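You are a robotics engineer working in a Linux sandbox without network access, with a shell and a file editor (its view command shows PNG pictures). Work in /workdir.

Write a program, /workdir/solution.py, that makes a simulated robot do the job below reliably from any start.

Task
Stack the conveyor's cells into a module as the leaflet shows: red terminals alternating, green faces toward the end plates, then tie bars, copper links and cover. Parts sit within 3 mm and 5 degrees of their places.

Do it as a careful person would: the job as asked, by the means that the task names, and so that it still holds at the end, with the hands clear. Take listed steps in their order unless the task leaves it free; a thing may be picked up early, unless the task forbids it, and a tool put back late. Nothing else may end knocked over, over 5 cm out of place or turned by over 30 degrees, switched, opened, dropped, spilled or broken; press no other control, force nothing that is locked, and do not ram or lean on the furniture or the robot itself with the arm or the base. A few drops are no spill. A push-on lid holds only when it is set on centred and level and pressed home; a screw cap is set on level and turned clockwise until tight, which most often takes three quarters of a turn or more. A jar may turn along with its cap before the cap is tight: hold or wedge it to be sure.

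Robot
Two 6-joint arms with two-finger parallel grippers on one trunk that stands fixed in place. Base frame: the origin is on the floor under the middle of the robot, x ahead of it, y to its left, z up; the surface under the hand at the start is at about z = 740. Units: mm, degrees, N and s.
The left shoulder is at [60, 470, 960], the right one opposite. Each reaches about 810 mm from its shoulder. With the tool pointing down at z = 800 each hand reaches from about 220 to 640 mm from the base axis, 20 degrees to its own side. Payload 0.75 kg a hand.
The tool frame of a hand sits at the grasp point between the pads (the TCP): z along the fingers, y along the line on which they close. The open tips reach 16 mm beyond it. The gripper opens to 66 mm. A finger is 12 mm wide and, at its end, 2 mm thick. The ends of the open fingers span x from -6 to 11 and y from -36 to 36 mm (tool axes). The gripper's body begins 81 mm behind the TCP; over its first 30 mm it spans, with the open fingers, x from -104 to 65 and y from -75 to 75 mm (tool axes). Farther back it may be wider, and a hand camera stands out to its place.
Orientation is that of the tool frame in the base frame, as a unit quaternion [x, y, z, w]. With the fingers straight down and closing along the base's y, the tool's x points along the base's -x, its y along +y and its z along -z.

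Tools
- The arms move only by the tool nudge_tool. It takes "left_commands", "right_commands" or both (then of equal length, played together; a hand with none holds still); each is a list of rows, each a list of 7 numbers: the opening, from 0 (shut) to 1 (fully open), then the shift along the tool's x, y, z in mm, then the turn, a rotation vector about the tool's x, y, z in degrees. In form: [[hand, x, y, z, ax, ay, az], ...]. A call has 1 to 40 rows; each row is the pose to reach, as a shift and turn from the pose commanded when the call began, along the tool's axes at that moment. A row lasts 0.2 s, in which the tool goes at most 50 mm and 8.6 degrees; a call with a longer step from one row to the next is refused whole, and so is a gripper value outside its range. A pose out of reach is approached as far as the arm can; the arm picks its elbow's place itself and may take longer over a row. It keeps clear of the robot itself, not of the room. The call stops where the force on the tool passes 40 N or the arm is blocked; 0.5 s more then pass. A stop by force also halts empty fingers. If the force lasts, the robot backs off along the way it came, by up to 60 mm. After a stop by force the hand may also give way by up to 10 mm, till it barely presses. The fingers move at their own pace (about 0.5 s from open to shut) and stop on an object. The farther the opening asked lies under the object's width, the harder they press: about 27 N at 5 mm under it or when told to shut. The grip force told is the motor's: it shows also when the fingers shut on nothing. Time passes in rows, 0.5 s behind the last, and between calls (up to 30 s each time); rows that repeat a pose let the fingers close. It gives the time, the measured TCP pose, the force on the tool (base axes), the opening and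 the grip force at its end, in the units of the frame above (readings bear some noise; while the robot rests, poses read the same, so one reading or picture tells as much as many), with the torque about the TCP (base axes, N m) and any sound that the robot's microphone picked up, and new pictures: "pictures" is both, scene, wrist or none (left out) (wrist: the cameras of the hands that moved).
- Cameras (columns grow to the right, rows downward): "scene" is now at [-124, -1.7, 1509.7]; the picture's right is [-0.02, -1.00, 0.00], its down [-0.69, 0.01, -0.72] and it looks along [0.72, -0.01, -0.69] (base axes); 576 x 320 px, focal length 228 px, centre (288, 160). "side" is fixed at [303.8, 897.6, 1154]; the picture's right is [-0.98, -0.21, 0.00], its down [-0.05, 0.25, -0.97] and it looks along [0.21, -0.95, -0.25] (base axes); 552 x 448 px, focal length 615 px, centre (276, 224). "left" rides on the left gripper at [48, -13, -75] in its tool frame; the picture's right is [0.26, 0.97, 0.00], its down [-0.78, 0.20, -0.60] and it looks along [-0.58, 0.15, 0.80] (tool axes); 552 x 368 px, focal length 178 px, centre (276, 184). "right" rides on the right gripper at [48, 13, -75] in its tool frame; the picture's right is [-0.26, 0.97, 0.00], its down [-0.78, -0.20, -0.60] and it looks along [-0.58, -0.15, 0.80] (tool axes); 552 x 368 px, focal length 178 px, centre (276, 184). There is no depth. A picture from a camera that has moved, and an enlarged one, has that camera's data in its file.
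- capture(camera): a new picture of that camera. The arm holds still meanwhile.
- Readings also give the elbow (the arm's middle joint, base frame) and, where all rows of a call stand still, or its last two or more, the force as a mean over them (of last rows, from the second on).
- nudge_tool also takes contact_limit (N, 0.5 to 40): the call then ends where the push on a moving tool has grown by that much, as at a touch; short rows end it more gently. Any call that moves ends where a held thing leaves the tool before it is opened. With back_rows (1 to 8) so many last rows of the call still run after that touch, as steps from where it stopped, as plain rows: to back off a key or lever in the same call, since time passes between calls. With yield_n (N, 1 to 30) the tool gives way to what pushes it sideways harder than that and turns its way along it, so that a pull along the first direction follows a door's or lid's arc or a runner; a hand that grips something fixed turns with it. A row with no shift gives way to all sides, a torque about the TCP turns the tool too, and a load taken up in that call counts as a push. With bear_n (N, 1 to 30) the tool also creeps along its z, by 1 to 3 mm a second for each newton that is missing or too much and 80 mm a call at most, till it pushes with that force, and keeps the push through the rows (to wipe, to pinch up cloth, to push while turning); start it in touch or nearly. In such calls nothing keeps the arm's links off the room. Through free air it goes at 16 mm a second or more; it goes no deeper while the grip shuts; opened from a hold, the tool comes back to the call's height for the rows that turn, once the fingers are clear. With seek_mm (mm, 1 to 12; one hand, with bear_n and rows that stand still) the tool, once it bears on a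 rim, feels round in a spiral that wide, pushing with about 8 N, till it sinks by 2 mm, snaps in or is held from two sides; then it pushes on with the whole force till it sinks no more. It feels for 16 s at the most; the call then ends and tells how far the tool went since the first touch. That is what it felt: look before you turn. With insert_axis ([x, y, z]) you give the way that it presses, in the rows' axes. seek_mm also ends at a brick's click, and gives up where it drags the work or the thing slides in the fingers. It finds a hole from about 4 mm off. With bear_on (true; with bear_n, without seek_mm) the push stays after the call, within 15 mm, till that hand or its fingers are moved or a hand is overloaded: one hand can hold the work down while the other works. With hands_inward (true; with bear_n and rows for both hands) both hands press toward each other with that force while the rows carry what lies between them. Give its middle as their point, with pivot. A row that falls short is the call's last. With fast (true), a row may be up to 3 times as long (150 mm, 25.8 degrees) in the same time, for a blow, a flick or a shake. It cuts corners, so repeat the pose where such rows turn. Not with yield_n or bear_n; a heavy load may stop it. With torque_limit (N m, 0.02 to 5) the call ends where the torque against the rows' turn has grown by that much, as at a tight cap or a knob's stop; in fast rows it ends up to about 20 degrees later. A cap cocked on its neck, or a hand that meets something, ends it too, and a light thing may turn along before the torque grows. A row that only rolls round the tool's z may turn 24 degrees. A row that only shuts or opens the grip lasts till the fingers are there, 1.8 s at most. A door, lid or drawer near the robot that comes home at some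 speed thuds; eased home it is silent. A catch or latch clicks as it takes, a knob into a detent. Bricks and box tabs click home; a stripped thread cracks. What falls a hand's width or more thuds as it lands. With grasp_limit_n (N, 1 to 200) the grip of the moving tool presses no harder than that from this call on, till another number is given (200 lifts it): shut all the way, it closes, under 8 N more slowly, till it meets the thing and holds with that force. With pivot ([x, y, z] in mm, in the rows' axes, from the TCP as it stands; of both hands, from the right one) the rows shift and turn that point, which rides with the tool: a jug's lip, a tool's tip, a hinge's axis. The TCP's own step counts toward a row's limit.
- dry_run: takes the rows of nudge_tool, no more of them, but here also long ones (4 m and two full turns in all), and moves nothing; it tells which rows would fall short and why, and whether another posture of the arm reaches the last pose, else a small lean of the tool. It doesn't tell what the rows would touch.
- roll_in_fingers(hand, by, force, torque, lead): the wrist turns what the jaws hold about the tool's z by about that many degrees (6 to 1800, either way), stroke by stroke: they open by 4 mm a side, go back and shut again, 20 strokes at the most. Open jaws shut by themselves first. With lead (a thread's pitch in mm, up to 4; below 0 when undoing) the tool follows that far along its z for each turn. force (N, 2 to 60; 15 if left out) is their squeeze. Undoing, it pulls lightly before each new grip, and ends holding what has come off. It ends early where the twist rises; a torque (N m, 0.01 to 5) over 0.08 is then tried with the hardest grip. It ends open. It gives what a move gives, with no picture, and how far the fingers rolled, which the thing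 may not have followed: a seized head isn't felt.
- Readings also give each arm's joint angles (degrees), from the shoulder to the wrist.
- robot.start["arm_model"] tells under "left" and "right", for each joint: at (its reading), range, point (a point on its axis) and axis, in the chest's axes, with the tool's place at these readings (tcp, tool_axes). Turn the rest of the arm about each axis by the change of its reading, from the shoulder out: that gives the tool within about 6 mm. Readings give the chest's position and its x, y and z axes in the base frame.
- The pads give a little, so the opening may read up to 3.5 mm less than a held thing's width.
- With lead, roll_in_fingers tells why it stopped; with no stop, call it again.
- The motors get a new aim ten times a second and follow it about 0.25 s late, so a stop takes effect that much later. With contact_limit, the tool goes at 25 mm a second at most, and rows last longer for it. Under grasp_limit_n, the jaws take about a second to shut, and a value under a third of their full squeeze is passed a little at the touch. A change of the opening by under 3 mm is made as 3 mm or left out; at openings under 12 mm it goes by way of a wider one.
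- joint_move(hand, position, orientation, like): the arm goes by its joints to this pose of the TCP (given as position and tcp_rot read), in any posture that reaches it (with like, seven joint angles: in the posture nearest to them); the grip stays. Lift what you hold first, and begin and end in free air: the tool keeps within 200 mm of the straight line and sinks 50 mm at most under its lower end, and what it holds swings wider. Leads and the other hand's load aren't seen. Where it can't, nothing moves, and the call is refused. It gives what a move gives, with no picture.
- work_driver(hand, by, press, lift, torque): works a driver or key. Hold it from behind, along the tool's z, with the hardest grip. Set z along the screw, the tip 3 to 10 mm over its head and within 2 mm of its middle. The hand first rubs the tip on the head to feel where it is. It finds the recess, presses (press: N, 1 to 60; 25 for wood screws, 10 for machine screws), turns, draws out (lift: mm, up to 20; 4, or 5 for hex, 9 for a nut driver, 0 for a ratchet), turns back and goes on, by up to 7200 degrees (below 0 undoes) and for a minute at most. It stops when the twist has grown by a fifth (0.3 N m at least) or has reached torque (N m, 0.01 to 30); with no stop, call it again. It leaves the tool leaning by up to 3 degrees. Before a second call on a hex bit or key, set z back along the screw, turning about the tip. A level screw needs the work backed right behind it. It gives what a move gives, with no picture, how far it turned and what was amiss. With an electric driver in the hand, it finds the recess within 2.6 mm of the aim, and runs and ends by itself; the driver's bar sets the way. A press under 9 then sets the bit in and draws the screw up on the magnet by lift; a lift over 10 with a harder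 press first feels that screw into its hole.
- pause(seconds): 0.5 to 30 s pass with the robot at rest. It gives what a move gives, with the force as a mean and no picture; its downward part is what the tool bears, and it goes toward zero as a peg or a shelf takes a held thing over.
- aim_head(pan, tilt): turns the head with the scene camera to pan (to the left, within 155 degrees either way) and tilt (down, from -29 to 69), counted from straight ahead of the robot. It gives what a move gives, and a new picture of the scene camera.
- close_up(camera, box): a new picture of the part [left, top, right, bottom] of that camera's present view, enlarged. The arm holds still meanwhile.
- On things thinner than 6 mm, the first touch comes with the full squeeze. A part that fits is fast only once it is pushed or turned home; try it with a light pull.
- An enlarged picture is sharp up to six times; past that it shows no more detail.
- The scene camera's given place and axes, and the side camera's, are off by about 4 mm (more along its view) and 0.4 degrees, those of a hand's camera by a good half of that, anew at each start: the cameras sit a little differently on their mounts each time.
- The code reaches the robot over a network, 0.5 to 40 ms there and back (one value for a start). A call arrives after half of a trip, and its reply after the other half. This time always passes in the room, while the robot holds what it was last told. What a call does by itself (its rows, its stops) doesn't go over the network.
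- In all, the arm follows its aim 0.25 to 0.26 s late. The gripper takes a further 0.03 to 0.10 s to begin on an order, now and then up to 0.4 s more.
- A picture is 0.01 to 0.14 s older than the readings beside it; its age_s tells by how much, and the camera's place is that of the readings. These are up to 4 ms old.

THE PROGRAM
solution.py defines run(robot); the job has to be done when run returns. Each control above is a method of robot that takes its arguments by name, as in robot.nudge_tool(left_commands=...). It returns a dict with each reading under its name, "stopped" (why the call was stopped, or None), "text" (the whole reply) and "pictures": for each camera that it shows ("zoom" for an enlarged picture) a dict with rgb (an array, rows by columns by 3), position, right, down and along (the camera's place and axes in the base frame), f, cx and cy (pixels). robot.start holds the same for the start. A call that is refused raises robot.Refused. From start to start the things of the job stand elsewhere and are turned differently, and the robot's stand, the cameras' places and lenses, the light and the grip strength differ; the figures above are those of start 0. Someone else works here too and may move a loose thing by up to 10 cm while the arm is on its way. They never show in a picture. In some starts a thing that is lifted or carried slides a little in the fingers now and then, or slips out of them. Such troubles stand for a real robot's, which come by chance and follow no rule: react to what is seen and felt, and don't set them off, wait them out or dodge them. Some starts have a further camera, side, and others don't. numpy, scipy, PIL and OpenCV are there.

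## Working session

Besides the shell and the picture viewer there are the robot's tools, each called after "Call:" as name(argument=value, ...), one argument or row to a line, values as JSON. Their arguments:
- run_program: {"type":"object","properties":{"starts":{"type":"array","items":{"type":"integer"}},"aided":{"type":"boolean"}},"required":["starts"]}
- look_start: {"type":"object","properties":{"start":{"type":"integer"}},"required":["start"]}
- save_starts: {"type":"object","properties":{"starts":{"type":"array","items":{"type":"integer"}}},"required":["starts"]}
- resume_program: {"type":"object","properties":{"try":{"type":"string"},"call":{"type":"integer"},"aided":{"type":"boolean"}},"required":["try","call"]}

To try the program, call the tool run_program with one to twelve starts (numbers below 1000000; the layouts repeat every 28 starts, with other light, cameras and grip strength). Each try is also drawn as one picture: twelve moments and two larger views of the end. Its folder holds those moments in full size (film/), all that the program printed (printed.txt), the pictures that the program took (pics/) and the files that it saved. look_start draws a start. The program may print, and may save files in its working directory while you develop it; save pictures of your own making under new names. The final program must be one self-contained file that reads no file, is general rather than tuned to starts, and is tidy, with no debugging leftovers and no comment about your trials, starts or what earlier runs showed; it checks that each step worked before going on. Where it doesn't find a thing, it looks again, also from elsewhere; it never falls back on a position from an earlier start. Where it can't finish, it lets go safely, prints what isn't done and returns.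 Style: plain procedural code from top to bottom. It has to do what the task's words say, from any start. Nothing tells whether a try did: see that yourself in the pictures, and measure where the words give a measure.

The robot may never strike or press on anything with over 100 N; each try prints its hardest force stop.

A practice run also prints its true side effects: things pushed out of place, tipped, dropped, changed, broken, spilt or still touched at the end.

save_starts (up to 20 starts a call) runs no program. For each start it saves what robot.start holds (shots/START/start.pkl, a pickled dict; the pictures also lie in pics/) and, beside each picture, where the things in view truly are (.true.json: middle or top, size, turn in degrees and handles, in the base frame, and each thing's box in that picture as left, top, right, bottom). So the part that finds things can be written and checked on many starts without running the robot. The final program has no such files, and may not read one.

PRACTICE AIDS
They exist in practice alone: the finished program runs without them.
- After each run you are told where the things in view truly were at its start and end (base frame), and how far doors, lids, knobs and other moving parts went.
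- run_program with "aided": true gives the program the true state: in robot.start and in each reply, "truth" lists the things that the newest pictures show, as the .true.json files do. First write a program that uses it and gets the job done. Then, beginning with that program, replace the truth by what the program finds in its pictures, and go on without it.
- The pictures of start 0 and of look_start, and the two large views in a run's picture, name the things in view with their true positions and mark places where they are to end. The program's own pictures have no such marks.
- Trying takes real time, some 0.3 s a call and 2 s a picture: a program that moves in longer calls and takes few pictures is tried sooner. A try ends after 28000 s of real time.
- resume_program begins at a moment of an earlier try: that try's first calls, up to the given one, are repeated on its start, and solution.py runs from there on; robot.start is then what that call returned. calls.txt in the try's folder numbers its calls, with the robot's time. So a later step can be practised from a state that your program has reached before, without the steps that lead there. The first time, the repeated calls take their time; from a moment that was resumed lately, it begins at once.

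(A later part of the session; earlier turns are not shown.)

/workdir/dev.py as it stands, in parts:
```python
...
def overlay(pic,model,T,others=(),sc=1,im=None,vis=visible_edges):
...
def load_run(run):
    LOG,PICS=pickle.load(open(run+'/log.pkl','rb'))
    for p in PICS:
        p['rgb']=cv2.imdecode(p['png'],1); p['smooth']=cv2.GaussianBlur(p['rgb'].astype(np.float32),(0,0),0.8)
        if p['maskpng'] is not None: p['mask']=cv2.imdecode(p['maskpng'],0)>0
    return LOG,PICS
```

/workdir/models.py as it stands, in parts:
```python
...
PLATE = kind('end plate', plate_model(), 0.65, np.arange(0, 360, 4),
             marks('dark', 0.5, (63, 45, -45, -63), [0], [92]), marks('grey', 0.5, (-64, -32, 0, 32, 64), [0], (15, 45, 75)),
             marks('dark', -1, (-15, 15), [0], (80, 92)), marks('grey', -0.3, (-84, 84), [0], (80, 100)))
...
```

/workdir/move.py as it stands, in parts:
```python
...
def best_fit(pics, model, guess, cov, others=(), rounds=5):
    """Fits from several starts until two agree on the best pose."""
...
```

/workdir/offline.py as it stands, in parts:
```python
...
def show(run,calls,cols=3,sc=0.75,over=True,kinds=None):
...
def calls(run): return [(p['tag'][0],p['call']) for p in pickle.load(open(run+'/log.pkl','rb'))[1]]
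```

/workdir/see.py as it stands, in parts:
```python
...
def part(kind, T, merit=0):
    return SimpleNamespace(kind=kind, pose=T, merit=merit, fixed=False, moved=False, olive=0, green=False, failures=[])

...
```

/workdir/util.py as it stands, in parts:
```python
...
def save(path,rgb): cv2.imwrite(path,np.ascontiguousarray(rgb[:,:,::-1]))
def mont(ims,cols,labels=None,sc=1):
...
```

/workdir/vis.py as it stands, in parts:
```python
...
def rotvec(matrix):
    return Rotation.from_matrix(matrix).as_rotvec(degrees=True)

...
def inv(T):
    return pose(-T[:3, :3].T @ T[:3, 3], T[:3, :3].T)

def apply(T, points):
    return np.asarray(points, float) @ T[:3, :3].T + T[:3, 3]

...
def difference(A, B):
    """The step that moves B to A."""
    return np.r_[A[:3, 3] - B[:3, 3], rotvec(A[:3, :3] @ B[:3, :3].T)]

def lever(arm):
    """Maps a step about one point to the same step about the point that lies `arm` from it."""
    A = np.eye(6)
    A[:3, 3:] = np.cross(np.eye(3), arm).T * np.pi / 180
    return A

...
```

Call:
run_program(
  starts=[4,5,11,12],
)

```text
start 4: the program ran to its end; ended at 2502 s after 968 calls; force stops 0; side effects: none; picture: runs/027_start4/film.png
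truly, at the start (base frame, mm): green-faced short cell middle [333.0, 267.0, 842.0], turned -180.0 degrees; short cell middle [405.0, 267.0, 842.0], turned -180.0 degrees; short cell middle [477.0, 267.0, 842.0], turned -180.0 degrees; short cell middle [549.0, 267.0, 842.0], turned -180.0 degrees; short cell middle [333.0, 433.0, 842.0], turned -180.0 degrees; short cell middle [405.0, 433.0, 842.0], turned -180.0 degrees; short cell middle [549.0, 433.0, 842.0], turned -180.0 degrees; green-faced short cell middle [477.0, 433.0, 842.0], turned -180.0 degrees; eared end plate middle [664.0, -132.0, 802.0], turned 8.0 degrees; tie bar middle [404.0, -341.0, 745.0], turned -85.0 degrees; eared end plate middle [643.0, 83.0, 802.0], turned -4.0 degrees; tie bar middle [473.0, -335.0, 745.0], turned -82.0 degrees; copper link middle [287.0, -246.0, 745.0], turned 93.0 degrees; copper link middle [318.0, -388.0, 745.0], turned -42.0 degrees; copper link middle [408.0, -579.0, 745.0], turned -176.0 degrees; copper link middle [296.0, -50.0, 745.0], turned -77.0 degrees
truly, at the end (base frame, mm): green-faced short cell middle [453.0, -135.0, 816.0], turned -90.0 degrees; short cell middle [453.0, -109.0, 816.0], turned 90.0 degrees; short cell middle [453.0, -82.0, 816.0], turned -90.0 degrees; short cell middle [454.0, -55.0, 816.0], turned 90.0 degrees; short cell middle [453.0, -29.0, 816.0], turned -90.0 degrees; short cell middle [454.0, -1.0, 816.0], turned 90.0 degrees; short cell middle [453.0, 27.0, 816.0], turned -90.0 degrees; green-faced short cell middle [454.0, 53.0, 816.0], turned 90.0 degrees; eared end plate middle [454.0, -157.0, 826.0], turned -90.0 degrees; tie bar middle [404.0, -341.0, 745.0], turned -85.0 degrees; eared end plate middle [419.0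, 282.0, 807.0], turned 16.0 degrees; tie bar middle [473.0, -335.0, 745.0], turned -82.0 degrees; copper link middle [287.0, -246.0, 745.0], turned 93.0 degrees; copper link middle [318.0, -388.0, 745.0], turned -42.0 degrees; copper link middle [408.0, -579.0, 745.0], turned -176.0 degrees; copper link middle [298.0, -291.0, 745.0], turned 30.0 degrees

start 5: the program ran to its end; ended at 1763 s after 795 calls; force stops 0; side effects: none; picture: runs/027_start5/film.png
truly, at the start (base frame, mm): green-faced short cell middle [333.0, 67.0, 842.0], turned -180.0 degrees; short cell middle [405.0, 67.0, 842.0], turned -180.0 degrees; short cell middle [477.0, 67.0, 842.0], turned -180.0 degrees; short cell middle [549.0, 67.0, 842.0], turned -180.0 degrees; short cell middle [333.0, 233.0, 842.0], turned -180.0 degrees; short cell middle [405.0, 233.0, 842.0], turned -180.0 degrees; short cell middle [549.0, 233.0, 842.0], turned -180.0 degrees; green-faced short cell middle [477.0, 233.0, 842.0], turned -180.0 degrees; eared end plate middle [661.0, -292.0, 802.0], turned -11.0 degrees; tie bar middle [388.0, -544.0, 745.0], turned -92.0 degrees; eared end plate middle [598.0, -120.0, 802.0], turned -2.0 degrees; tie bar middle [430.0, -648.0, 745.0], turned -91.0 degrees; copper link middle [582.0, -260.0, 745.0], turned 63.0 degrees; copper link middle [444.0, -451.0, 745.0], turned -113.0 degrees; copper link middle [316.0, -762.0, 745.0], turned -42.0 degrees; copper link middle [302.0, -521.0, 745.0], turned -81.0 degrees
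truly, at the end (base frame, mm): green-faced short cell middle [453.0, -335.0, 816.0], turned -90.0 degrees; short cell middle [453.0, -308.0, 816.0], turned 90.0 degrees; short cell middle [453.0, -282.0, 816.0], turned -90.0 degrees; short cell middle [453.0, -174.0, 816.0], turned -91.0 degrees; short cell middle [453.0, -255.0, 816.0], turned 90.0 degrees; short cell middle [453.0, -228.0, 816.0], turned -90.0 degrees; short cell middle [453.0, -202.0, 816.0], turned 90.0 degrees; green-faced short cell middle [454.0, -147.0, 816.0], turned 89.0 degrees; eared end plate middle [454.0, -357.0, 826.0], turned 90.0 degrees; tie bar middle [381.0, -544.0, 745.0], turned -93.0 degrees; eared end plate middle [420.0, -630.0, 758.0], turned 172.0 degrees; tie bar middle [405.0, -649.0, 745.0], turned -98.0 degrees; copper link middle [278.0, -695.0, 745.0], turned -90.0 degrees; copper link middle [444.0, -451.0, 745.0], turned -113.0 degrees; copper link middle [316.0, -762.0, 745.0], turned -42.0 degrees; copper link middle [302.0, -521.0, 745.0], turned -81.0 degrees

start 11: the program ran to its end; ended at 1543 s after 773 calls; force stops 0; side effects: none; picture: runs/027_start11/film.png
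truly, at the start (base frame, mm): green-faced short cell middle [333.0, 117.0, 842.0], turned -180.0 degrees; short cell middle [405.0, 117.0, 842.0], turned -180.0 degrees; short cell middle [477.0, 117.0, 842.0], turned -180.0 degrees; short cell middle [549.0, 117.0, 842.0], turned -180.0 degrees; short cell middle [333.0, 283.0, 842.0], turned -180.0 degrees; short cell middle [405.0, 283.0, 842.0], turned -180.0 degrees; short cell middle [549.0, 283.0, 842.0], turned -180.0 degrees; green-faced short cell middle [477.0, 283.0, 842.0], turned -180.0 degrees; eared end plate middle [637.0, -291.0, 802.0], turned -25.0 degrees; tie bar middle [402.0, -621.0, 745.0], turned 87.0 degrees; eared end plate middle [621.0, -85.0, 802.0], turned 27.0 degrees; tie bar middle [479.0, -534.0, 745.0], turned -91.0 degrees; copper link middle [310.0, -467.0, 745.0], turned -83.0 degrees; copper link middle [275.0, -156.0, 745.0], turned 63.0 degrees; copper link middle [333.0, -630.0, 745.0], turned -122.0 degrees; copper link middle [330.0, -699.0, 745.0], turned 144.0 degrees
truly, at the end (base frame, mm): green-faced short cell middle [453.0, -285.0, 816.0], turned -90.0 degrees; short cell middle [454.0, -259.0, 816.0], turned 90.0 degrees; short cell middle [453.0, -232.0, 816.0], turned -90.0 degrees; short cell middle [454.0, -206.0, 816.0], turned 90.0 degrees; short cell middle [453.0, -177.0, 816.0], turned -90.0 degrees; short cell middle [452.0, -150.0, 816.0], turned 90.0 degrees; short cell middle [453.0, -124.0, 816.0], turned -90.0 degrees; green-faced short cell middle [452.0, -97.0, 816.0], turned 90.0 degrees; eared end plate middle [453.0, -308.0, 826.0], turned -90.0 degrees; tie bar middle [402.0, -621.0, 745.0], turned 87.0 degrees; eared end plate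 middle [454.0, -74.0, 847.0], turned -90.0 degrees; tie bar middle [479.0, -534.0, 745.0], turned -91.0 degrees; copper link middle [310.0, -467.0, 745.0], turned -83.0 degrees; copper link middle [332.0, -422.0, 745.0], turned -30.0 degrees; copper link middle [333.0, -630.0, 745.0], turned -122.0 degrees; copper link middle [330.0, -699.0, 745.0], turned 144.0 degrees

start 12: the program ran to its end; ended at 787 s after 478 calls; force stops 0; side effects: none; picture: runs/027_start12/film.png
truly, at the start (base frame, mm): green-faced short cell middle [383.0, 17.0, 842.0], turned -180.0 degrees; short cell middle [455.0, 17.0, 842.0], turned -180.0 degrees; short cell middle [527.0, 17.0, 842.0], turned -180.0 degrees; short cell middle [599.0, 17.0, 842.0], turned -180.0 degrees; short cell middle [383.0, 183.0, 842.0], turned -180.0 degrees; short cell middle [455.0, 183.0, 842.0], turned -180.0 degrees; short cell middle [599.0, 183.0, 842.0], turned -180.0 degrees; green-faced short cell middle [527.0, 183.0, 842.0], turned -180.0 degrees; eared end plate middle [661.0, -400.0, 802.0], turned 17.0 degrees; tie bar middle [435.0, -624.0, 745.0], turned -91.0 degrees; eared end plate middle [668.0, -153.0, 802.0], turned -16.0 degrees; tie bar middle [556.0, -592.0, 745.0], turned -79.0 degrees; copper link middle [352.0, -266.0, 745.0], turned -117.0 degrees; copper link middle [370.0, -508.0, 745.0], turned 114.0 degrees; copper link middle [321.0, -723.0, 745.0], turned -66.0 degrees; copper link middle [351.0, -830.0, 745.0], turned -57.0 degrees
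truly, at the end (base frame, mm): green-faced short cell middle [504.0, -385.0, 816.0], turned -90.0 degrees; short cell middle [504.0, -358.0, 816.0], turned 90.0 degrees; short cell middle [503.0, -277.0, 816.0], turned -90.0 degrees; short cell middle [599.0, 17.0, 842.0], turned -180.0 degrees; short cell middle [503.0, -332.0, 816.0], turned -90.0 degrees; short cell middle [503.0, -305.0, 816.0], turned 90.0 degrees; short cell middle [502.0, -249.0, 816.0], turned 90.0 degrees; green-faced short cell middle [527.0, 183.0, 842.0], turned -180.0 degrees; eared end plate middle [504.0, -407.0, 826.0], turned -90.0 degrees; tie bar middle [435.0, -624.0, 745.0], turned -91.0 degrees; eared end plate middle [668.0, -153.0, 802.0], turned -16.0 degrees; tie bar middle [556.0, -592.0, 745.0], turned -79.0 degrees; copper link middle [352.0, -266.0, 745.0], turned -117.0 degrees; copper link middle [370.0, -508.0, 745.0], turned 114.0 degrees; copper link middle [321.0, -723.0, 745.0], turned -66.0 degrees; copper link middle [351.0, -830.0, 745.0], turned -57.0 degrees
```

```bash
cd /workdir; for s in 4 5; do echo "#### $s"; grep -E '^==|PLAN|RESULT|STOP|>>|LOST|FOUND|FAILED|not seen|Error|Not done|carry:|TUCK|NO PLAN' runs/027_start$s/out.txt | cut -c1-150 | sed -E 's/ \{.*//' | grep -v '^== s[1-8] ' | tail -60; done
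```

```text
#### 4
PLAN l c8 L30 q23>56Ht11/44 cell [479.81 264.63 790.  ]
  RESULT cell 0.9 [ 0.16 -1.42 -0.12]
PLAN l c7 L15 q45H>55Ht11/41 cell [552.29 265.04 790.  ]
  RESULT cell 0.86 [ 0.38 -1.32 -0.61]
PLAN l c5 L15 q-4>49Ht11/54 cell [337.57 431.11 790.  ]
  RESULT cell 0.87 [ 0.3  -1.16 -0.81]
PLAN l c4 L8 q8>47Ht11/56 cell [409.45 431.17 790.  ]
  RESULT cell 0.85 [ 0.62 -1.69 -0.48]
PLAN l c4 L8 q31>42Ht11/65 cell [552.87 431.   790.  ]
  RESULT cell 0.85 [ 0.01  1.09 -0.45]
PLAN l c5 L0 q19>42Ht11/65 cell [481.3  431.11 790.  ]
  RESULT cell 0.85 [ 0.74  0.28 -0.29]
== s9 call 445 t 690 wall 1067 cpu 40
PLAN r c9 L8x q40>20(-153,-251,0) copper link [300.61 -52.02 740.  ]
PLAN r c9 L8x q31>20(-93,-461,0) copper link [ 295.74 -137.49  740.  ]
PLAN l c18 L60xa10 q50H>55H(-173,-41,0) end plate [648.85  81.27 740.  ]
   >> 496 nudge_tool left hand out of reach, approached as far as the arm can: row 2 (row 2: the arm would meet the robot's body; short by 5.0 mm and 
   >> 497 nudge_tool left hand out of reach, approached as far as the arm can: row 1 (row 1: the arm would meet the robot's body; short by 13.0 mm and
   >> 498 nudge_tool left hand out of reach, approached as far as the arm can: row 1 (row 1: the arm would meet the robot's body; short by 9.0 mm and 
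   >> 499 nudge_tool left hand out of reach, approached as far as the arm can: row 1 (row 1: the arm would meet the robot's body; short by 10.0 mm and
   >> 500 nudge_tool left hand out of reach, approached as far as the arm can: row 1 (row 1: the arm would meet the robot's body; short by 10.0 mm and
   >> 501 nudge_tool left hand out of reach, approached as far as the arm can: row 1 (row 1: the arm would meet the robot's body; short by 5.0 mm and 
   >> 502 nudge_tool left hand out of reach, approached as far as the arm can: row 3 (row 3: the arm would meet the robot's body; short by 8.0 mm and 
   >> 503 nudge_tool left hand out of reach, approached as far as the arm can: row 3 (row 3: the arm would meet the robot's body; short by 8.0 mm and 
   >> 504 nudge_tool left hand out of reach, approached as far as the arm can: row 3 (row 3: the arm would meet the robot's body; short by 8.0 mm and 
carry: the spot is taken
FAILED
  travel left 27.0 [[54.0, 55.0, 78.0], [54.0, 52.0, 109.0], [30.0, 100.0, 69.0], [33.0, 100.0, 68.0]] TUCK
   >> 508 nudge_tool left hand out of reach, approached as far as the arm can: row 2 (row 2: the arm would meet the robot's body; short by 3.0 mm and 
   >> 509 nudge_tool left hand out of reach, approached as far as the arm can: row 1 (row 1: the arm would meet the robot's body; short by 8.0 mm and 
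   >> 510 nudge_tool left hand out of reach, approached as far as the arm can: row 1 (row 1: the arm would meet the robot's body; short by 8.0 mm and 
   >> 511 nudge_tool left hand out of reach, approached as far as the arm can: row 1 (row 1: the arm would meet the robot's body; short by 9.0 mm and 
   >> 512 nudge_tool left hand out of reach, approached as far as the arm can: row 1 (row 1: the arm would meet the robot's body; short by 9.0 mm and 
   >> 513 nudge_tool left hand out of reach, approached as far as the arm can: row 3 (row 3: the arm would meet the robot's body; short by 9.0 mm and 
   >> 514 nudge_tool left hand out of reach, approached as far as the arm can: row 3 (row 3: the arm would meet the robot's body; short by 7.0 mm and 
   >> 515 nudge_tool left hand out of reach, approached as far as the arm can: row 3 (row 3: the arm would meet the robot's body; short by 6.0 mm and 
   >> 516 nudge_tool left hand out of reach, approached as far as the arm can: row 3 (row 3: the arm would meet the robot's body; short by 7.0 mm and 
PLAN l c30 L52xa10 q50H>9(22,306,50) end plate [644.13  77.73 739.5 ]
  travel left 29.0 [[49.0, 58.0, 30.0], [49.0, 40.0, 117.0], [2.0, 121.0, 31.0], [6.0, 124.0, 29.0]] TUCK
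PLAN l c4 L8 q25>42 end plate [495.45 262.78 790.  ]
LOST end plate [495.45 262.78 790.  ]
carry: the end plate is no longer there
FAILED
FOUND end plate [298.46  23.56 740.  ] 0.44 [-196.99 -239.22  -50.     -0.     -0.   -146.39]
PLAN l c5 L0 q36>47H end plate [298.46  23.56 740.  ]
LOST end plate [298.46  23.56 740.  ]
carry: the end plate is no longer there
FAILED
FOUND end plate [448.22  83.38 764.  ] 0.39 [ 149.76   59.82   24.     -0.     -0.   -126.35]
PLAN l c11 L0 q43>47H end plate [448.22  83.38 764.  ]
LOST end plate [448.22  83.38 764.  ]
carry: the end plate is no longer there
FAILED
FOUND end plate [564.91  91.01 740.  ] 0.36 [116.69   7.64 -24.    -0.    -0.   -95.54]
PLAN l c17 L37xa10 q40>25(-121,306,50) end plate [564.91  91.01 740.  ]
LOST end plate [564.91  91.01 740.  ]
carry: the end plate is no longer there
FAILED
Not done, as these parts are missing: end plate, tie bar, tie bar, copper link, copper link, copper link, copper link, copper link, copper link, coppe
== end call 968 t 2502 wall 3468 cpu 383
#### 5
carry: the end plate is no longer there
FAILED
FOUND end plate [638.66 409.97 740.  ] 0.4 [ -9.86 -29.31   0.     0.     0.   148.4 ]
PLAN l c15 L15x q42>36(-121,307,50) end plate [638.66 409.97 740.  ]
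LOST end plate [638.66 409.97 740.  ]
carry: the end plate is no longer there
FAILED
FOUND end plate [668.71 440.   740.  ] 0.42 [  30.05   30.03    0.     -0.     -0.   -163.39]
PLAN l c10 L30x q38>22(-121,307,50) end plate [668.71 440.   740.  ]
LOST end plate [668.71 440.   740.  ]
carry: the end plate is no longer there
FAILED
FOUND end plate [663.45 483.28 740.  ] 0.47 [-5.27 43.28  0.    0.    0.   18.48]
PLAN l c11 L23x q40>22(-121,307,50) end plate [663.45 483.28 740.  ]
LOST end plate [663.45 483.28 740.  ]
carry: the end plate is no longer there
FAILED
FOUND end plate [674.03 459.89 740.  ] 0.46 [ 10.59 -23.39   0.     0.     0.   -17.3 ]
PLAN l c10 L37x q37>21(-121,307,50) end plate [674.03 459.89 740.  ]
LOST end plate [674.03 459.89 740.  ]
carry: the end plate is no longer there
FAILED
FOUND end plate [669.4  443.93 740.  ] 0.41 [ -4.63 -15.96   0.     0.     0.    -1.1 ]
PLAN l c11 L45x q35>22(-121,307,50) end plate [669.4  443.93 740.  ]
LOST end plate [669.4  443.93 740.  ]
carry: the end plate is no longer there
FAILED
FOUND end plate [675.94 459.79 740.  ] 0.44 [ 6.54 15.85  0.    0.    0.    1.02]
PLAN l c12 L30x q40>22(-121,307,50) end plate [675.94 459.79 740.  ]
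LOST end plate [675.94 459.79 740.  ]
carry: the end plate is no longer there
FAILED
FOUND end plate [694.11 511.04 740.  ] 0.41 [18.17 51.26  0.    0.    0.    0.99]
PLAN l c12 L52x q40>24(-121,307,50) end plate [694.11 511.04 740.  ]
LOST end plate [694.11 511.04 740.  ]
carry: the end plate is no longer there
FAILED
FOUND end plate [673.94 463.31 740.  ] 0.46 [-20.17 -47.73   0.     0.     0.    -0.98]
PLAN l c12 L37x q37>21(-121,307,50) end plate [673.94 463.31 740.  ]
LOST end plate [673.94 463.31 740.  ]
carry: the end plate is no longer there
FAILED
FOUND end plate [674.69 458.47 740.  ] 0.41 [ 0.76 -4.84  0.    0.    0.   -0.26]
PLAN l c13 L30a10 q52H>55H(-153,83,0) end plate [674.69 458.47 740.  ]
LOST end plate [674.69 458.47 740.  ]
carry: the end plate is no longer there
FAILED
FOUND end plate [674.4  453.28 740.  ] 0.4 [-0.29 -5.19  0.    0.    0.   -0.09]
PLAN l c13 L30x q40>22(-121,307,50) end plate [674.4  453.28 740.  ]
LOST end plate [674.4  453.28 740.  ]
carry: the end plate is no longer there
FAILED
FOUND end plate [671.33 451.98 740.  ] 0.43 [-3.07 -1.3   0.    0.    0.   -0.12]
PLAN l c13 L60x q36>26(-121,307,50) end plate [671.33 451.98 740.  ]
LOST end plate [671.33 451.98 740.  ]
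carry: the end plate is no longer there
FAILED
FOUND end plate [669.1  444.51 740.  ] 0.39 [-2.24 -7.47  0.    0.    0.   -0.56]
Not done, as these parts are missing: end plate, tie bar, tie bar, copper link, copper link, copper link, copper link, copper link, copper link, coppe
== end call 795 t 1763 wall 2588 cpu 331
```

```bash
cd /workdir && cat > sm.sh <<'E'
#!/bin/sh
# sm.sh run start : condensed log
grep -E '^==|PLAN|RESULT|STOP|>>|LOST|FOUND|FAILED|not seen|Error|Not done|carry:|TUCK|NO PLAN|^[a-z_]+: ' runs/$1_start$2/out.txt | sed -E 's/ \{.*//; s/ wall.*//; s/  +/ /g; s/travel (left|right).*TUCK/TUCK/' | cut -c1-110 | awk '/^==/{printf "\n%s %s:", $2, $4; next} /^PLAN/{sub(/PLAN/,""); sub(/ (cell|end plate|tie bar|copper link|cover) \[.*/,""); printf "%s;", $0; next} /RESULT/{sub(/.*RESULT [a-z ]*/,""); printf " R %s;", $0; next} />>/{n++; if(n<4||!/out of reach/) printf "\n   %s\n", $0; next} {printf " {%s}", $0}' | cut -c1-${3:-700}
echo
E
chmod +x sm.sh; for s in 5 11 12; do echo "#### $s"; ./sm.sh 027 $s; done
```

```text
#### 5

start 0:
seen 9: {view_from: the viewpoint is out of reach} {view_from: the viewpoint is out of reach}
s0 38: r c11 L45x q40>31(-173,23,0); r c4 L8 q11>22; R 0.95 [0.9 0.24 0.04];
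s1 91: r c14 L8a10 q65>24(-172,-457,0);
p 107: r c9 L30 q37H>44t11/67; R 0.91 [ 0.12 -0.01 0.01];
s2 155: l c9 L30 q27>54H(-173,83,0); r c4 L8 q23>31t11/86; R 0.89 [ 0.25 -0.41 0.09];
s3 211: l c11 L30 q38H>54H(-173,83,0); r c4 L8 q22>25t11/96; R 0.85 [-0.28 -0.59 -0.17];
s4 256: l c12 L30 q52H>57H(-153,83,0); {carry: there is no free way for the hand} {FAILED} {set_down: there is no free way for the hand} {LOST cell [549.6 62.18 812.7 ]} {FOUND cell [550.58 64.68 790. ] 0.84 [-0.36 -0.03 -0.33 -0.16 -0.08 -0.01]} l c9 L8 q7>36H(-121,307,50); r c7 L23 q41H>46Ht11/61; R 0.89 [-0.32 -1.21 0.05];
s5 332: l c9 L8 q16>27(-121,307,50); r c7 L23 q41H>50Ht11/54; R 0.84 [ 0.27 -1.67 -0.35];
s6 382: l c11 L30 q36H>54H(-173,83,0); r c4 L8 q22>42Ht11/65; R 0.83 [ 0.03 -1.51 -0.5 ];
s7 431: l c12 L37 q50H>57H(-173,53,0); r c4 L8 q19>37Ht11/75; R 0.84 [-0.37 -1.34 -0.88];
s8 477: l c9 L30 q24>54H(-173,83,0); r c4 L8 q16>41Ht11/68; R 0.91 [-0.41 -1.57 -0.92];
s9 527: r c14 L37xa10 q50H>55(28,-397,0); r c4 L8 q29>44; {LOST end plate [ 478.65 -642.51 740. ]} {carry: the end plate is no longer there} {FAILED} {FOUND end plate [648.52 439.28 740. ] 0.38 [ 169.87 1081.79 0. 0. 0. -8.43]} l c11 L23xa10 q38>22(-121,307,50); {LOST end plate [648.52 439.28 740. ]} {carry: the end plate is no longer there} {FAILED} {FOUND end plate [638.66 409.97 740. ] 0.4 [ -9.86 -29.31 0. 0. 0. 148.4 ]} l c15 L15x q42>36(-121,307,50); {LOST end plate [638.66 409.97 740. ]} {carry: the end plate is no longer there} {FAILED} {FOUND end plate [668.71 440. 740. ] 0.42 [ 30.05 30.03 0. -0. -0. -163.39]} l c10 L30x q38>22(-121,307,50); {LOST end plate [668.71 440. 740. ]} {ca
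end 795:

#### 11

start 0:
seen 9: {view_from: the viewpoint is out of reach}
s0 40: r c9 L45 q44>8; R 0.97 [0.17 0.44 0.28];
s1 77: r c29 L52xa10 q46H>32(-177,-471,0); { TUCK}
p 95: r c9 L8 q32>21(-117,-232,0); l c10 L15 q17>51H(-156,99,0); r c6 L8 q33>25t11/95; R 0.92 [ 0.26 -0.37 -0.13];
s2 157: l c9 L15 q26>51H(-156,99,0); r c4 L8 q33>36t11/76; R 0.88 [ 0.48 -0.49 0.08];
s3 202: l c10 L15 q36H>51H(-156,99,0); r c4 L8 q33>31t11/86; R 0.87 [-0.17 -0.85 -0.14];
s4 252: l c11 L15a5 q46H>51H(-156,99,0); r c4 L8 q33>42Ht11/65; R 0.88 [ 0.42 -1.91 0.05];
s5 310: l c9 L15 q1>51H(-156,99,0); r c4 L8 q32>37Ht11/74; R 0.84 [-0.81 -0.22 -0.28];
s6 370: l c9 L15 q11>51H(-156,99,0); r c4 L8 q25>41Ht11/67; R 0.91 [-1.08 -0.72 -0.31];
s7 413: l c10 L15 q34H>51H(-156,99,0); r c4 L8 q33>45Ht11/59; R 0.87 [-0.72 -1.18 -0.25];
s8 461: l c9 L15 q22>51H(-156,99,0); r c4 L8 q25>51Ht11/49; R 0.89 [-1.12 -1.03 -0.37];
s9 507: r c4 L8 q4>43; {LOST end plate [ 272.83 -659.96 740. ]} {carry: the end plate is no longer there} {FAILED} {FOUND end plate [ 284.93 -660.68 740. ] 0.86 [12.1 -0.72 0. 0. 0. -0.38]} r c4 L8 q-0>43; {carry: as the end plate lies in the fingers, its seat is out of reach} {FAILED} {set_down: there is no free way for the hand} {LOST end plate [455.64 -75.13 791.94]} {FOUND end plate [543.06 -66.05 740. ] 0.35 [ 90.85 6.73 -42.6 -0.94 6.95 -94.91]} r c24 L30a10 q47H>58H(123,-262,0); {LOST end plate [543.06 -66.05 740. ]} {carry: the end plate is no longer there} {FAILED} {FOUND end plate [ 553.41 -250.09 740. ] 0.42 [ 10.35 -184.05 0. -0. -0. -172.21]} r c15 L0x q44>1(-177,-471,0); {LOST 
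end 773:

#### 12

start 0:
seen 9: {view_from: the viewpoint is out of reach} {view_from: the viewpoint is out of reach}
s0 38: r c10 L37x q34>9(-112,-418,0); r c4 L8 q16>29; R 0.95 [ 0.49 -0.18 -0. ];
s1 95:
p 95: r c6 L23 q38H>45Ht11/62; R 0.92 [ 0.5 -0.26 0.16];
s2 122: r c11 L30 q45H>48H(7,33,24); r c4 L8 q33>35t11/78; R 0.86 [ 0.45 -0.26 0.24];
s3 169: l c9 L8 q18>40H(-123,307,50); r c6 L23 q39H>49Ht11/54; R 0.87 [-0.37 -1.48 0.2 ];
s4 230: l c9 L0 q31>46H(-123,307,50); r c6 L23 q38H>52Ht11/49; R 0.83 [ 0.3 -1.49 0.35];
s5 290: r c14 L45a10 q49H>53H(-11,-477,0); r c6 L15 q43H>48Ht11/55; R 0.8 [ 0.34 -1.02 0.46];
s6 331: l c17 L37a5 q46H>53H(-50,473,50);
    >> 343 nudge_tool stopped in row 37 (left hand): the held thing left the tool; the commanded pose is now the 
 {STOP [459.09 175.3 911.07] [ 45.45 51.08 44.07 -23.72 109.29 -45.97] 0.0} {carry: the part has slipped out of the fingers} {FAILED} {LOST cell [459.96 181.61 816.81]} {FOUND cell [457.31 179.59 790. ] 0.67 [ -2.65 -2.02 -26.81 0.83 0.46 0.98]} l c9 L8 q28>40H(-123,307,50);
    >> 357 nudge_tool stopped in row 7 (left hand): the held thing left the tool; the commanded pose is now the m
 {STOP [458.65 180.83 914.76] [ 33.05 25.9 81.62 8.49 67.02 122.78] 0.0} {carry: the part has slipped out of the fingers} {FAILED} {LOST cell [459.98 177.66 821.04]} {FOUND cell [454.87 181.94 790. ] 0.77 [ -5.11 4.28 -31.04 0.42 0.82 1.23]} l c9 L0 q31>46H(-123,307,50); r c6 L15 q43H>52Ht11/48; {LOST cell [383.79 19.94 789.58]} {carry: something is in the way of the fingers} {FAILED} {FOUND cell [386.32 20.07 790. ] 0.8 [ 2.54 0.13 0.42 0. 0. -0.04]} r c8 L15 q43H>52Ht11/48; {LOST cell [384.19 19.76 789.63]} {carry: something is in the way of the fingers} {FAILED} {FOUND cell [386.32 20.07 790. ] 0.8 [ 2.13 0.31 0.37 0.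 0. -0.07]} r c8 L15 q43H>52Ht11/48; R 0.89 [-1.01 0.07 0.32];
s7 477: {NO PLAN cell [599.35 18.83 790. ]} {build: no cell could be put in its place} {Not done, as these parts are missing: cell, cell, end plate, tie bar, tie bar, copper link, copper link, coppe}
end 478:
```

```bash
cd /workdir && awk '/^== s9/{f=1} f' runs/027_start5/out.txt | head -32 | cut -c1-220; echo; awk '/c30 L52xa10/{f=1} f' runs/027_start4/out.txt | head -24 | cut -c1-220; cat offline.py; ls runs/027_start5 runs/027_start5/film | head -30
```

```text
== s9 call 527 t 908 wall 1335 cpu 41 {'joint_move': 7, 'aim_head': 2, 'close_up': 103, 'nudge_tool': 1181}
PLAN r c14 L37xa10 q50H>55(28,-397,0) end plate [ 596.56 -125.73  740.  ]
  travel right 32.0 [[39.0, 51.0, 94.0], [39.0, 51.0, 94.0], [45.0, 57.0, 60.0], [45.0, 57.0, 60.0]] 
  sight 0.98 [ 1.04  0.13  0.36  0.11  0.16 -0.02]
  hunt 0 [-1.49  0.7   0.04 -0.07 -0.19  0.08]
  hunt 2 [-0.42 -0.03 -0.67 -0.74 -0.38 -0.15]
  gap 22.4 32.8 [-1.16 -0.19  0.18 -0.56  0.65 -0.01]
  held 0.94 [-2.2   5.88  2.01  2.37 -1.08 -9.31] [0.83 1.4  1.04 0.84 0.48 0.16] 56 22.4
  travel right 29.0 [[50.0, 49.0, 62.0], [50.0, 33.0, 76.0], [50.0, 43.0, 122.0], [55.0, 42.0, 120.0]] 
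  held 0.98 [ 12.27 -12.06  15.74  -1.19  12.72   9.55] [1.06 3.02 2.01 1.1  0.51 0.33] 335 21.7
  hunt 1 [-1.16  0.41  1.07  0.15  0.2  -0.38]
  sink 5.9 0.9
  set [-1.78  0.06  2.02 -0.14  0.27  0.38]
PLAN r c4 L8 q29>44 end plate [ 478.65 -642.51  740.  ]
  travel right 25.0 [[39.0, 59.0, 106.0], [39.0, 59.0, 106.0], [25.0, 85.0, 73.0], [25.0, 85.0, 73.0]] 
  sight 0.45 [ 1.1   1.41 -0.35 -0.06  0.49 -4.74]
LOST end plate [ 478.65 -642.51  740.  ]
carry: the end plate is no longer there
FAILED
  travel right 145.0 [[24.0, 86.0, 73.0], [24.0, 86.0, 73.0], [-12.0, 99.0, 93.0], [-12.0, 99.0, 93.0]] 
  travel right 199.0 [[-13.0, 99.0, 93.0], [-13.0, 99.0, 93.0], [-13.0, 123.0, 70.0], [-13.0, 123.0, 70.0]] 
  travel right 167.0 [[-14.0, 123.0, 70.0], [-14.0, 123.0, 70.0], [43.0, 42.0, 95.0], [43.0, 42.0, 95.0]] 
  travel right 85.0 [[44.0, 42.0, 95.0], [44.0, 42.0, 95.0], [-12.0, 122.0, 70.0], [-12.0, 122.0, 70.0]] 
FOUND end plate [648.52 439.28 740.  ] 0.38 [ 169.87 1081.79    0.      0.      0.     -8.43]
PLAN l c11 L23xa10 q38>22(-121,307,50) end plate [648.52 439.28 740.  ]
  travel right 154.0 [[-13.0, 122.0, 70.0], [-13.0, 122.0, 70.0], [-12.0, 99.0, 93.0], [-12.0, 99.0, 93.0]] 
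  travel left 33.0 [[-11.0, 97.0, 92.0], [-11.0, 97.0, 92.0], [32.0, 74.0, 52.0], [32.0, 74.0, 52.0]] 
  sight 0.37 [-1.72 -5.47  0.38 -0.1   0.    7.91]
LOST end plate [648.52 439.28 740.  ]
carry: the end plate is no longer there
FAILED
  travel left 156.0 [[33.0, 74.0, 52.0], [33.0, 74.0, 52.0], [-10.0, 98.0, 92.0], [-10.0, 98.0, 92.0]] 

PLAN l c30 L52xa10 q50H>9(22,306,50) end plate [644.13  77.73 739.5 ]
  travel left 28.0 [[41.0, 66.0, 36.0], [41.0, 66.0, 36.0], [42.0, 71.0, 26.0], [42.0, 71.0, 26.0]] 
  sight 0.98 [-0.39  1.02 -0.17  0.23 -0.1   0.9 ]
  hunt 1 [ 0.3  -1.13  1.6   0.06 -0.27  0.48]
  hunt 10 [ 1.4   0.3  -0.53  0.98 -1.06  1.4 ]
  gap 22.7 32.6 [ 0.16 -0.31  1.26  1.73  0.68  0.05]
  held 0.76 [ 1.51 14.18  2.23  0.56  0.83 -9.63] [0.58 2.62 1.34 1.32 0.39 0.77] 21 22.4
  travel left 29.0 [[49.0, 58.0, 30.0], [49.0, 40.0, 117.0], [2.0, 121.0, 31.0], [6.0, 124.0, 29.0]] TUCK
  held 0.81 [ 3.22  1.4   3.91  0.01  2.27 -0.93] [0.34 0.73 1.01 0.35 0.22 0.2 ] 24 22.2
  hunt 4 [-2.57  0.9  -2.44  0.83  0.21 -0.93]
  sink 9.5 0.6
  sink 8.9 0.2
  sink 8.7 -0.1
  sink 8.8 0.1
  set [15.64 -1.85  5.75 -0.69 -0.89  1.61]
PLAN l c4 L8 q25>42 end plate [495.45 262.78 790.  ]
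  travel left 24.0 [[2.0, 119.0, 33.0], [2.0, 119.0, 33.0], [22.0, 79.0, 74.0], [22.0, 79.0, 74.0]] 
  sight 0.44 [ 5.81 -0.2  -0.56  0.01 -0.07 -7.08]
LOST end plate [495.45 262.78 790.  ]
carry: the end plate is no longer there
FAILED
  travel left 126.0 [[23.0, 80.0, 75.0], [23.0, 80.0, 75.0], [-12.0, 99.0, 92.0], [-12.0, 99.0, 92.0]] 
  travel left 139.0 [[-12.0, 99.0, 92.0], [-12.0, 99.0, 92.0], [-14.0, 124.0, 69.0], [-14.0, 124.0, 69.0]] 
  travel left 139.0 [[-14.0, 124.0, 69.0], [-14.0, 124.0, 69.0], [45.0, 39.0, 95.0], [45.0, 39.0, 95.0]] 
"""offline helpers: job from a run's mark"""
import builtins, pickle, io, time
builtins.LOG=[]; builtins.keep=lambda *a,**k:None; builtins.mark=lambda *a:None
from job import *
from dev import load_run, overlay, save, mont
np.set_printoptions(suppress=True,linewidth=200,precision=2)
KINDS={k.name:k for k in (BASE,CELL,PLATE,BAR,LINK,COVER)}
class Unpk(pickle.Unpickler):
    def persistent_load(s,i): return KINDS.get(i)
def load_job(run,label): return Unpk(io.BytesIO(pickle.load(open(run+'/marks.pkl','rb'))[label][1])).load()
def show(run,calls,cols=3,sc=0.75,over=True,kinds=None):
    LOG,P=load_run(run); ims=[]
    for p in P:
        if p['call'] in calls:
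            im=p['rgb'].copy(); th=[(KINDS[n],T) for n,T in p['things']]
            if over:
                for k,T in th:
                    if kinds is None or k.name in kinds: im=overlay(p,k,T,[(U,j.boxes) for j,U in th if U is not T],im=im)
            ims.append((im,'%s %d'%(p['tag'],p['call'])))
    save('tmp/m.png',mont([i[0] for i in ims],cols,[i[1] for i in ims],sc))
def calls(run): return [(p['tag'][0],p['call']) for p in pickle.load(open(run+'/log.pkl','rb'))[1]]
runs/027_start5:
calls.txt
film
film.png
log.pkl
marks.pkl
out.txt
pics
printed.txt
solution.py

runs/027_start5/film:
00_0s.png
01_62s.png
02_107s.png
03_171s.png
04_279s.png
05_392s.png
06_604s.png
07_790s.png
08_983s.png
09_1220s.png
10_1427s.png
11_1763s.png
```

```bash
cd /workdir && python3 -c "
from offline import *
c=calls('runs/027_start5'); print([x for x in c if 525<x[1]<552])
c=calls('runs/027_start4'); print([x for x in c if 515<x[1]<575])
"
```

```text
[('r', 527), ('r', 529), ('r', 535), ('r', 537), ('r', 544), ('s', 546), ('s', 547), ('s', 548), ('r', 550)]
[('l', 519), ('l', 531), ('l', 546), ('l', 549), ('l', 563), ('s', 565), ('s', 566), ('s', 567), ('l', 569), ('l', 571), ('l', 573)]
```

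```bash
cd /workdir && python3 -c "
from offline import *
show('runs/027_start5',[529,535,537,544,550],cols=3,sc=0.7,kinds=['end plate'])
import shutil; shutil.copy('tmp/m.png','tmp/m1.png')
show('runs/027_start4',[531,546,549,563],cols=2,sc=0.7,kinds=['end plate'])
"
```

```text
(no output)
```

View /workdir/tmp/m1.png

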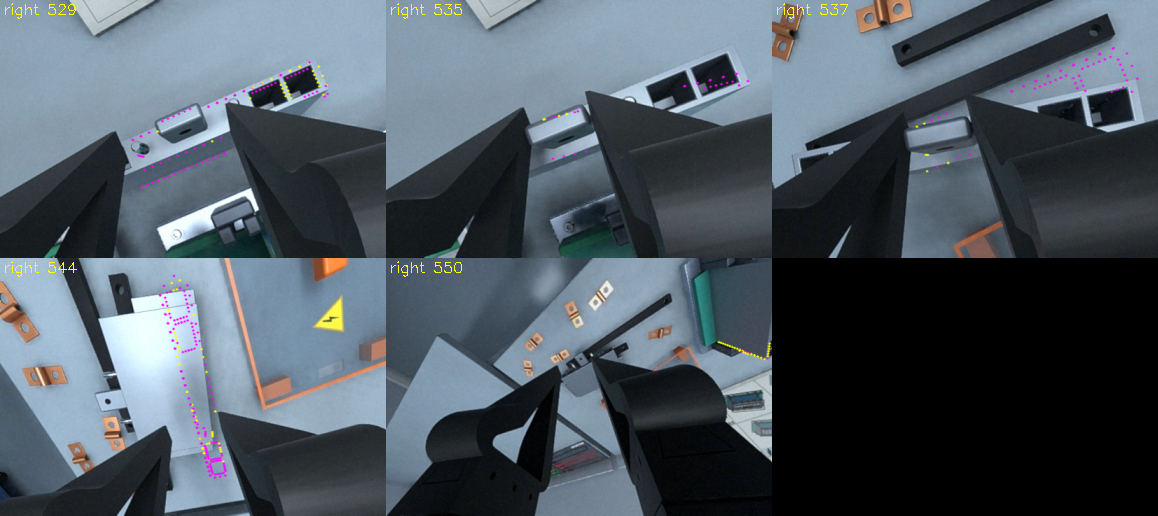

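View /workdir/tmp/m.png

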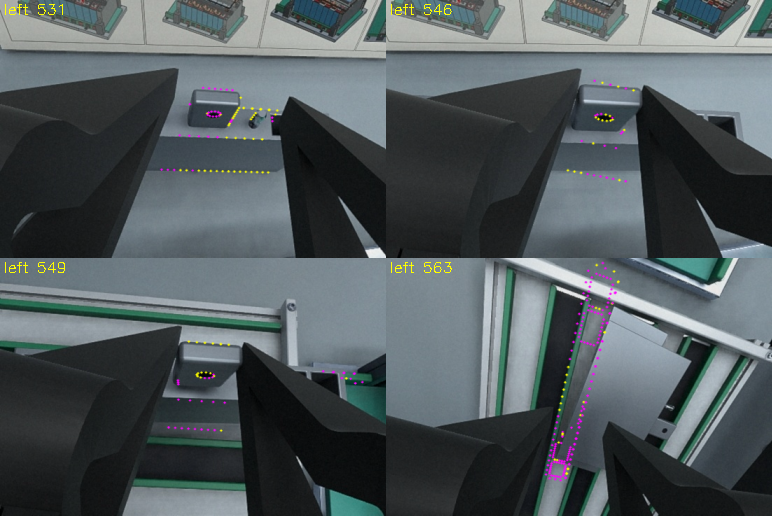

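```bash
cd /workdir && cat > a11.py <<'E'
from offline import *
run='runs/027_start5'
LOG,P=load_run(run); ims=[]
for c in (535,537):
    p=[p for p in P if p['call']==c][0]
    T0=p['tool']@p['held'][1]
    print(c,p['q'],'tool lean',np.degrees(np.arccos(-p['tool'][2,2])),'assumed tilt',rotvec(T0[:3,:3]))
    thing=part(PLATE,T0)
    A = lever(T0[:3, 3] - apply(p['tool'], (0, 0, 12))) @ np.kron(np.eye(2), p['tool'][:3, :3])
    wide=A@np.diag(np.square([6,2,6,1,12,8]))@A.T
    T,share,info=best_fit([p],PLATE,T0,wide,[],12)
    print(share,difference(T,T0),'world z axis',T[:3,2], 'in plate axes up',T[2,:3], 'tab in tool', apply(inv(p['tool'])@T,(0,0,115)))
    ims+= [p['rgb'].copy(), overlay(p,PLATE,T,[],im=p['rgb'].copy())]
save('tmp/m.png',mont(ims,2,['']*4,1.2))
for l in LOG:
    pass
E
python3 a11.py; cat dev.py | head -61
```

```text
535 [  41.76   50.38   49.13  -31.63   61.69 -114.  ] tool lean 35.8365591333598 assumed tilt [ 0.76  0.81 78.44]
0.9219158432458993 [-2.09 -6.53 -3.26 -3.81  2.02  8.91] world z axis [0.05 0.07 1.  ] in plate axes up [-0.07  0.04  1.  ] tab in tool [-3.   -1.95 16.57]
537 [-17.7   54.46  42.83  -8.6  119.34  -7.67] tool lean 37.758009863180135 assumed tilt [ -0.1   -0.15 -89.97]
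0.9580405401234806 [ -1.75 -16.89  -5.13  -7.71   0.33 -10.22] world z axis [0.02 0.14 0.99] in plate axes up [0.14 0.01 0.99] tab in tool [-7.06 -2.77 20.84]
from vis import *
from util import load, save, mont
import pickle, glob
from scipy.optimize import least_squares
np.set_printoptions(suppress=True,linewidth=200,precision=2)
def overlay(pic,model,T,others=(),sc=1,im=None,vis=visible_edges):
    idx,uv,n,J=vis(pic,model.edges,T,[(T,model.boxes),*others])
    if im is None: im=cv2.resize(pic['rgb'],None,fx=sc,fy=sc,interpolation=cv2.INTER_CUBIC)
    if len(idx)==0: return im
    h,pl=peaks(edge_strength(pic,uv,n,model.edges[idx,15:18],5))
    ok=((h>0)&(abs(pl)<1.2)).any(1)
    for p,o in zip(uv,ok):
        cv2.circle(im,tuple(((p+0.5)*sc*16-8).astype(int)),18,(255,255,0) if o else (255,0,255),-1,cv2.LINE_AA,4)
    return im
def refine(build,par,views,fixed=(),iters=4,psig=3.0,widths=(3,2,1.3,1.0)):
    """views: list of [pics,T,guess,cov]; refines the model dimensions and the poses together"""
    par=dict(par); free=[k for k in par if k not in fixed]; p0=dict(par)
    for it in range(iters):
        width=widths[min(it,len(widths)-1)]
        e,b=build(**par); D=[]
        for k in free:
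            q=dict(par); q[k]+=1e-3; e2=build(**q)[0]
            if e2.shape!=e.shape: q[k]-=2e-3; D.append((e[:,:3]-build(**q)[0][:,:3])/1e-3)
            else: D.append((e2[:,:3]-e[:,:3])/1e-3)
        D=np.array(D); n=len(free); N=n+6*len(views); H=np.zeros((N,N)); g=np.zeros(N); rs=[]
        H[:n,:n]+=np.eye(n)/psig**2; g[:n]+=np.array([p0[k]-par[k] for k in free])/psig**2
        for i,v in enumerate(views):
            pics,T,guess,cov=v; sl=slice(n+6*i,n+6*i+6); pr=np.linalg.inv(cov); H[sl,sl]+=pr; g[sl]+=pr@difference(guess,T)
            for pic in pics:
                idx,uv,nr,J=visible_edges(pic,e,T,[(T,b)])
                if not len(idx): continue
                h,pl=peaks(edge_strength(pic,uv,nr,e[idx,15:18],12)); m=h**2*np.exp(-.5*(pl/width)**2); j=m.argmax(1); r=np.arange(len(j))
                w=m[r,j]*e[idx,18]*2; A=np.zeros((len(j),N)); A[:,sl]=J; A[:,:n]=np.einsum('nc,knc->nk',J[:,:3]@T[:3,:3],D[:,idx])
                H+=(A.T*w)@A; g+=(A.T*w)@pl[r,j]; rs.append(pl[r,j][w>0.1])
        x=np.linalg.solve(H,g)
        for k,d in zip(free,x): par[k]+=d
        for i,v in enumerate(views): v[1]=moved(v[1],x[n+6*i:][:6])
    sd=np.sqrt(np.diag(np.linalg.inv(H)))[:n]
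    print(' '.join('%s=%.2f(%.2f)'%(k,par[k],s) for k,s in zip(free,sd)),'rms %.2f'%np.sqrt(np.mean(np.concatenate(rs)**2)))
    return par
def camcov(pic,T,s=5,a=2.5):
    A=lever(T[:3,3]-pic['pose'][:3,3]); return A@spread(s,a)@A.T
def darkmask(pic):
    g=pic['smooth'].max(2)<62
    g=cv2.morphologyEx(g.astype(np.uint8),cv2.MORPH_OPEN,np.ones((9,9)))
    n,l=cv2.connectedComponents(g); keep=set(l[-1])-{0}
    return cv2.dilate(np.isin(l,list(keep)).astype(np.uint8),np.ones((7,7)))>0
def groups(L,tag):
    G=[]
    for l in L:
        if l[0]!=tag: continue
        p=as_picture(l[3])
        if p['f']<179: G.append([p])
        else: G[-1].append(p)
    return G
def load_run(run):
    LOG,PICS=pickle.load(open(run+'/log.pkl','rb'))
    for p in PICS:
        p['rgb']=cv2.imdecode(p['png'],1); p['smooth']=cv2.GaussianBlur(p['rgb'].astype(np.float32),(0,0),0.8)
        if p['maskpng'] is not None: p['mask']=cv2.imdecode(p['maskpng'],0)>0
    return LOG,PICS
```

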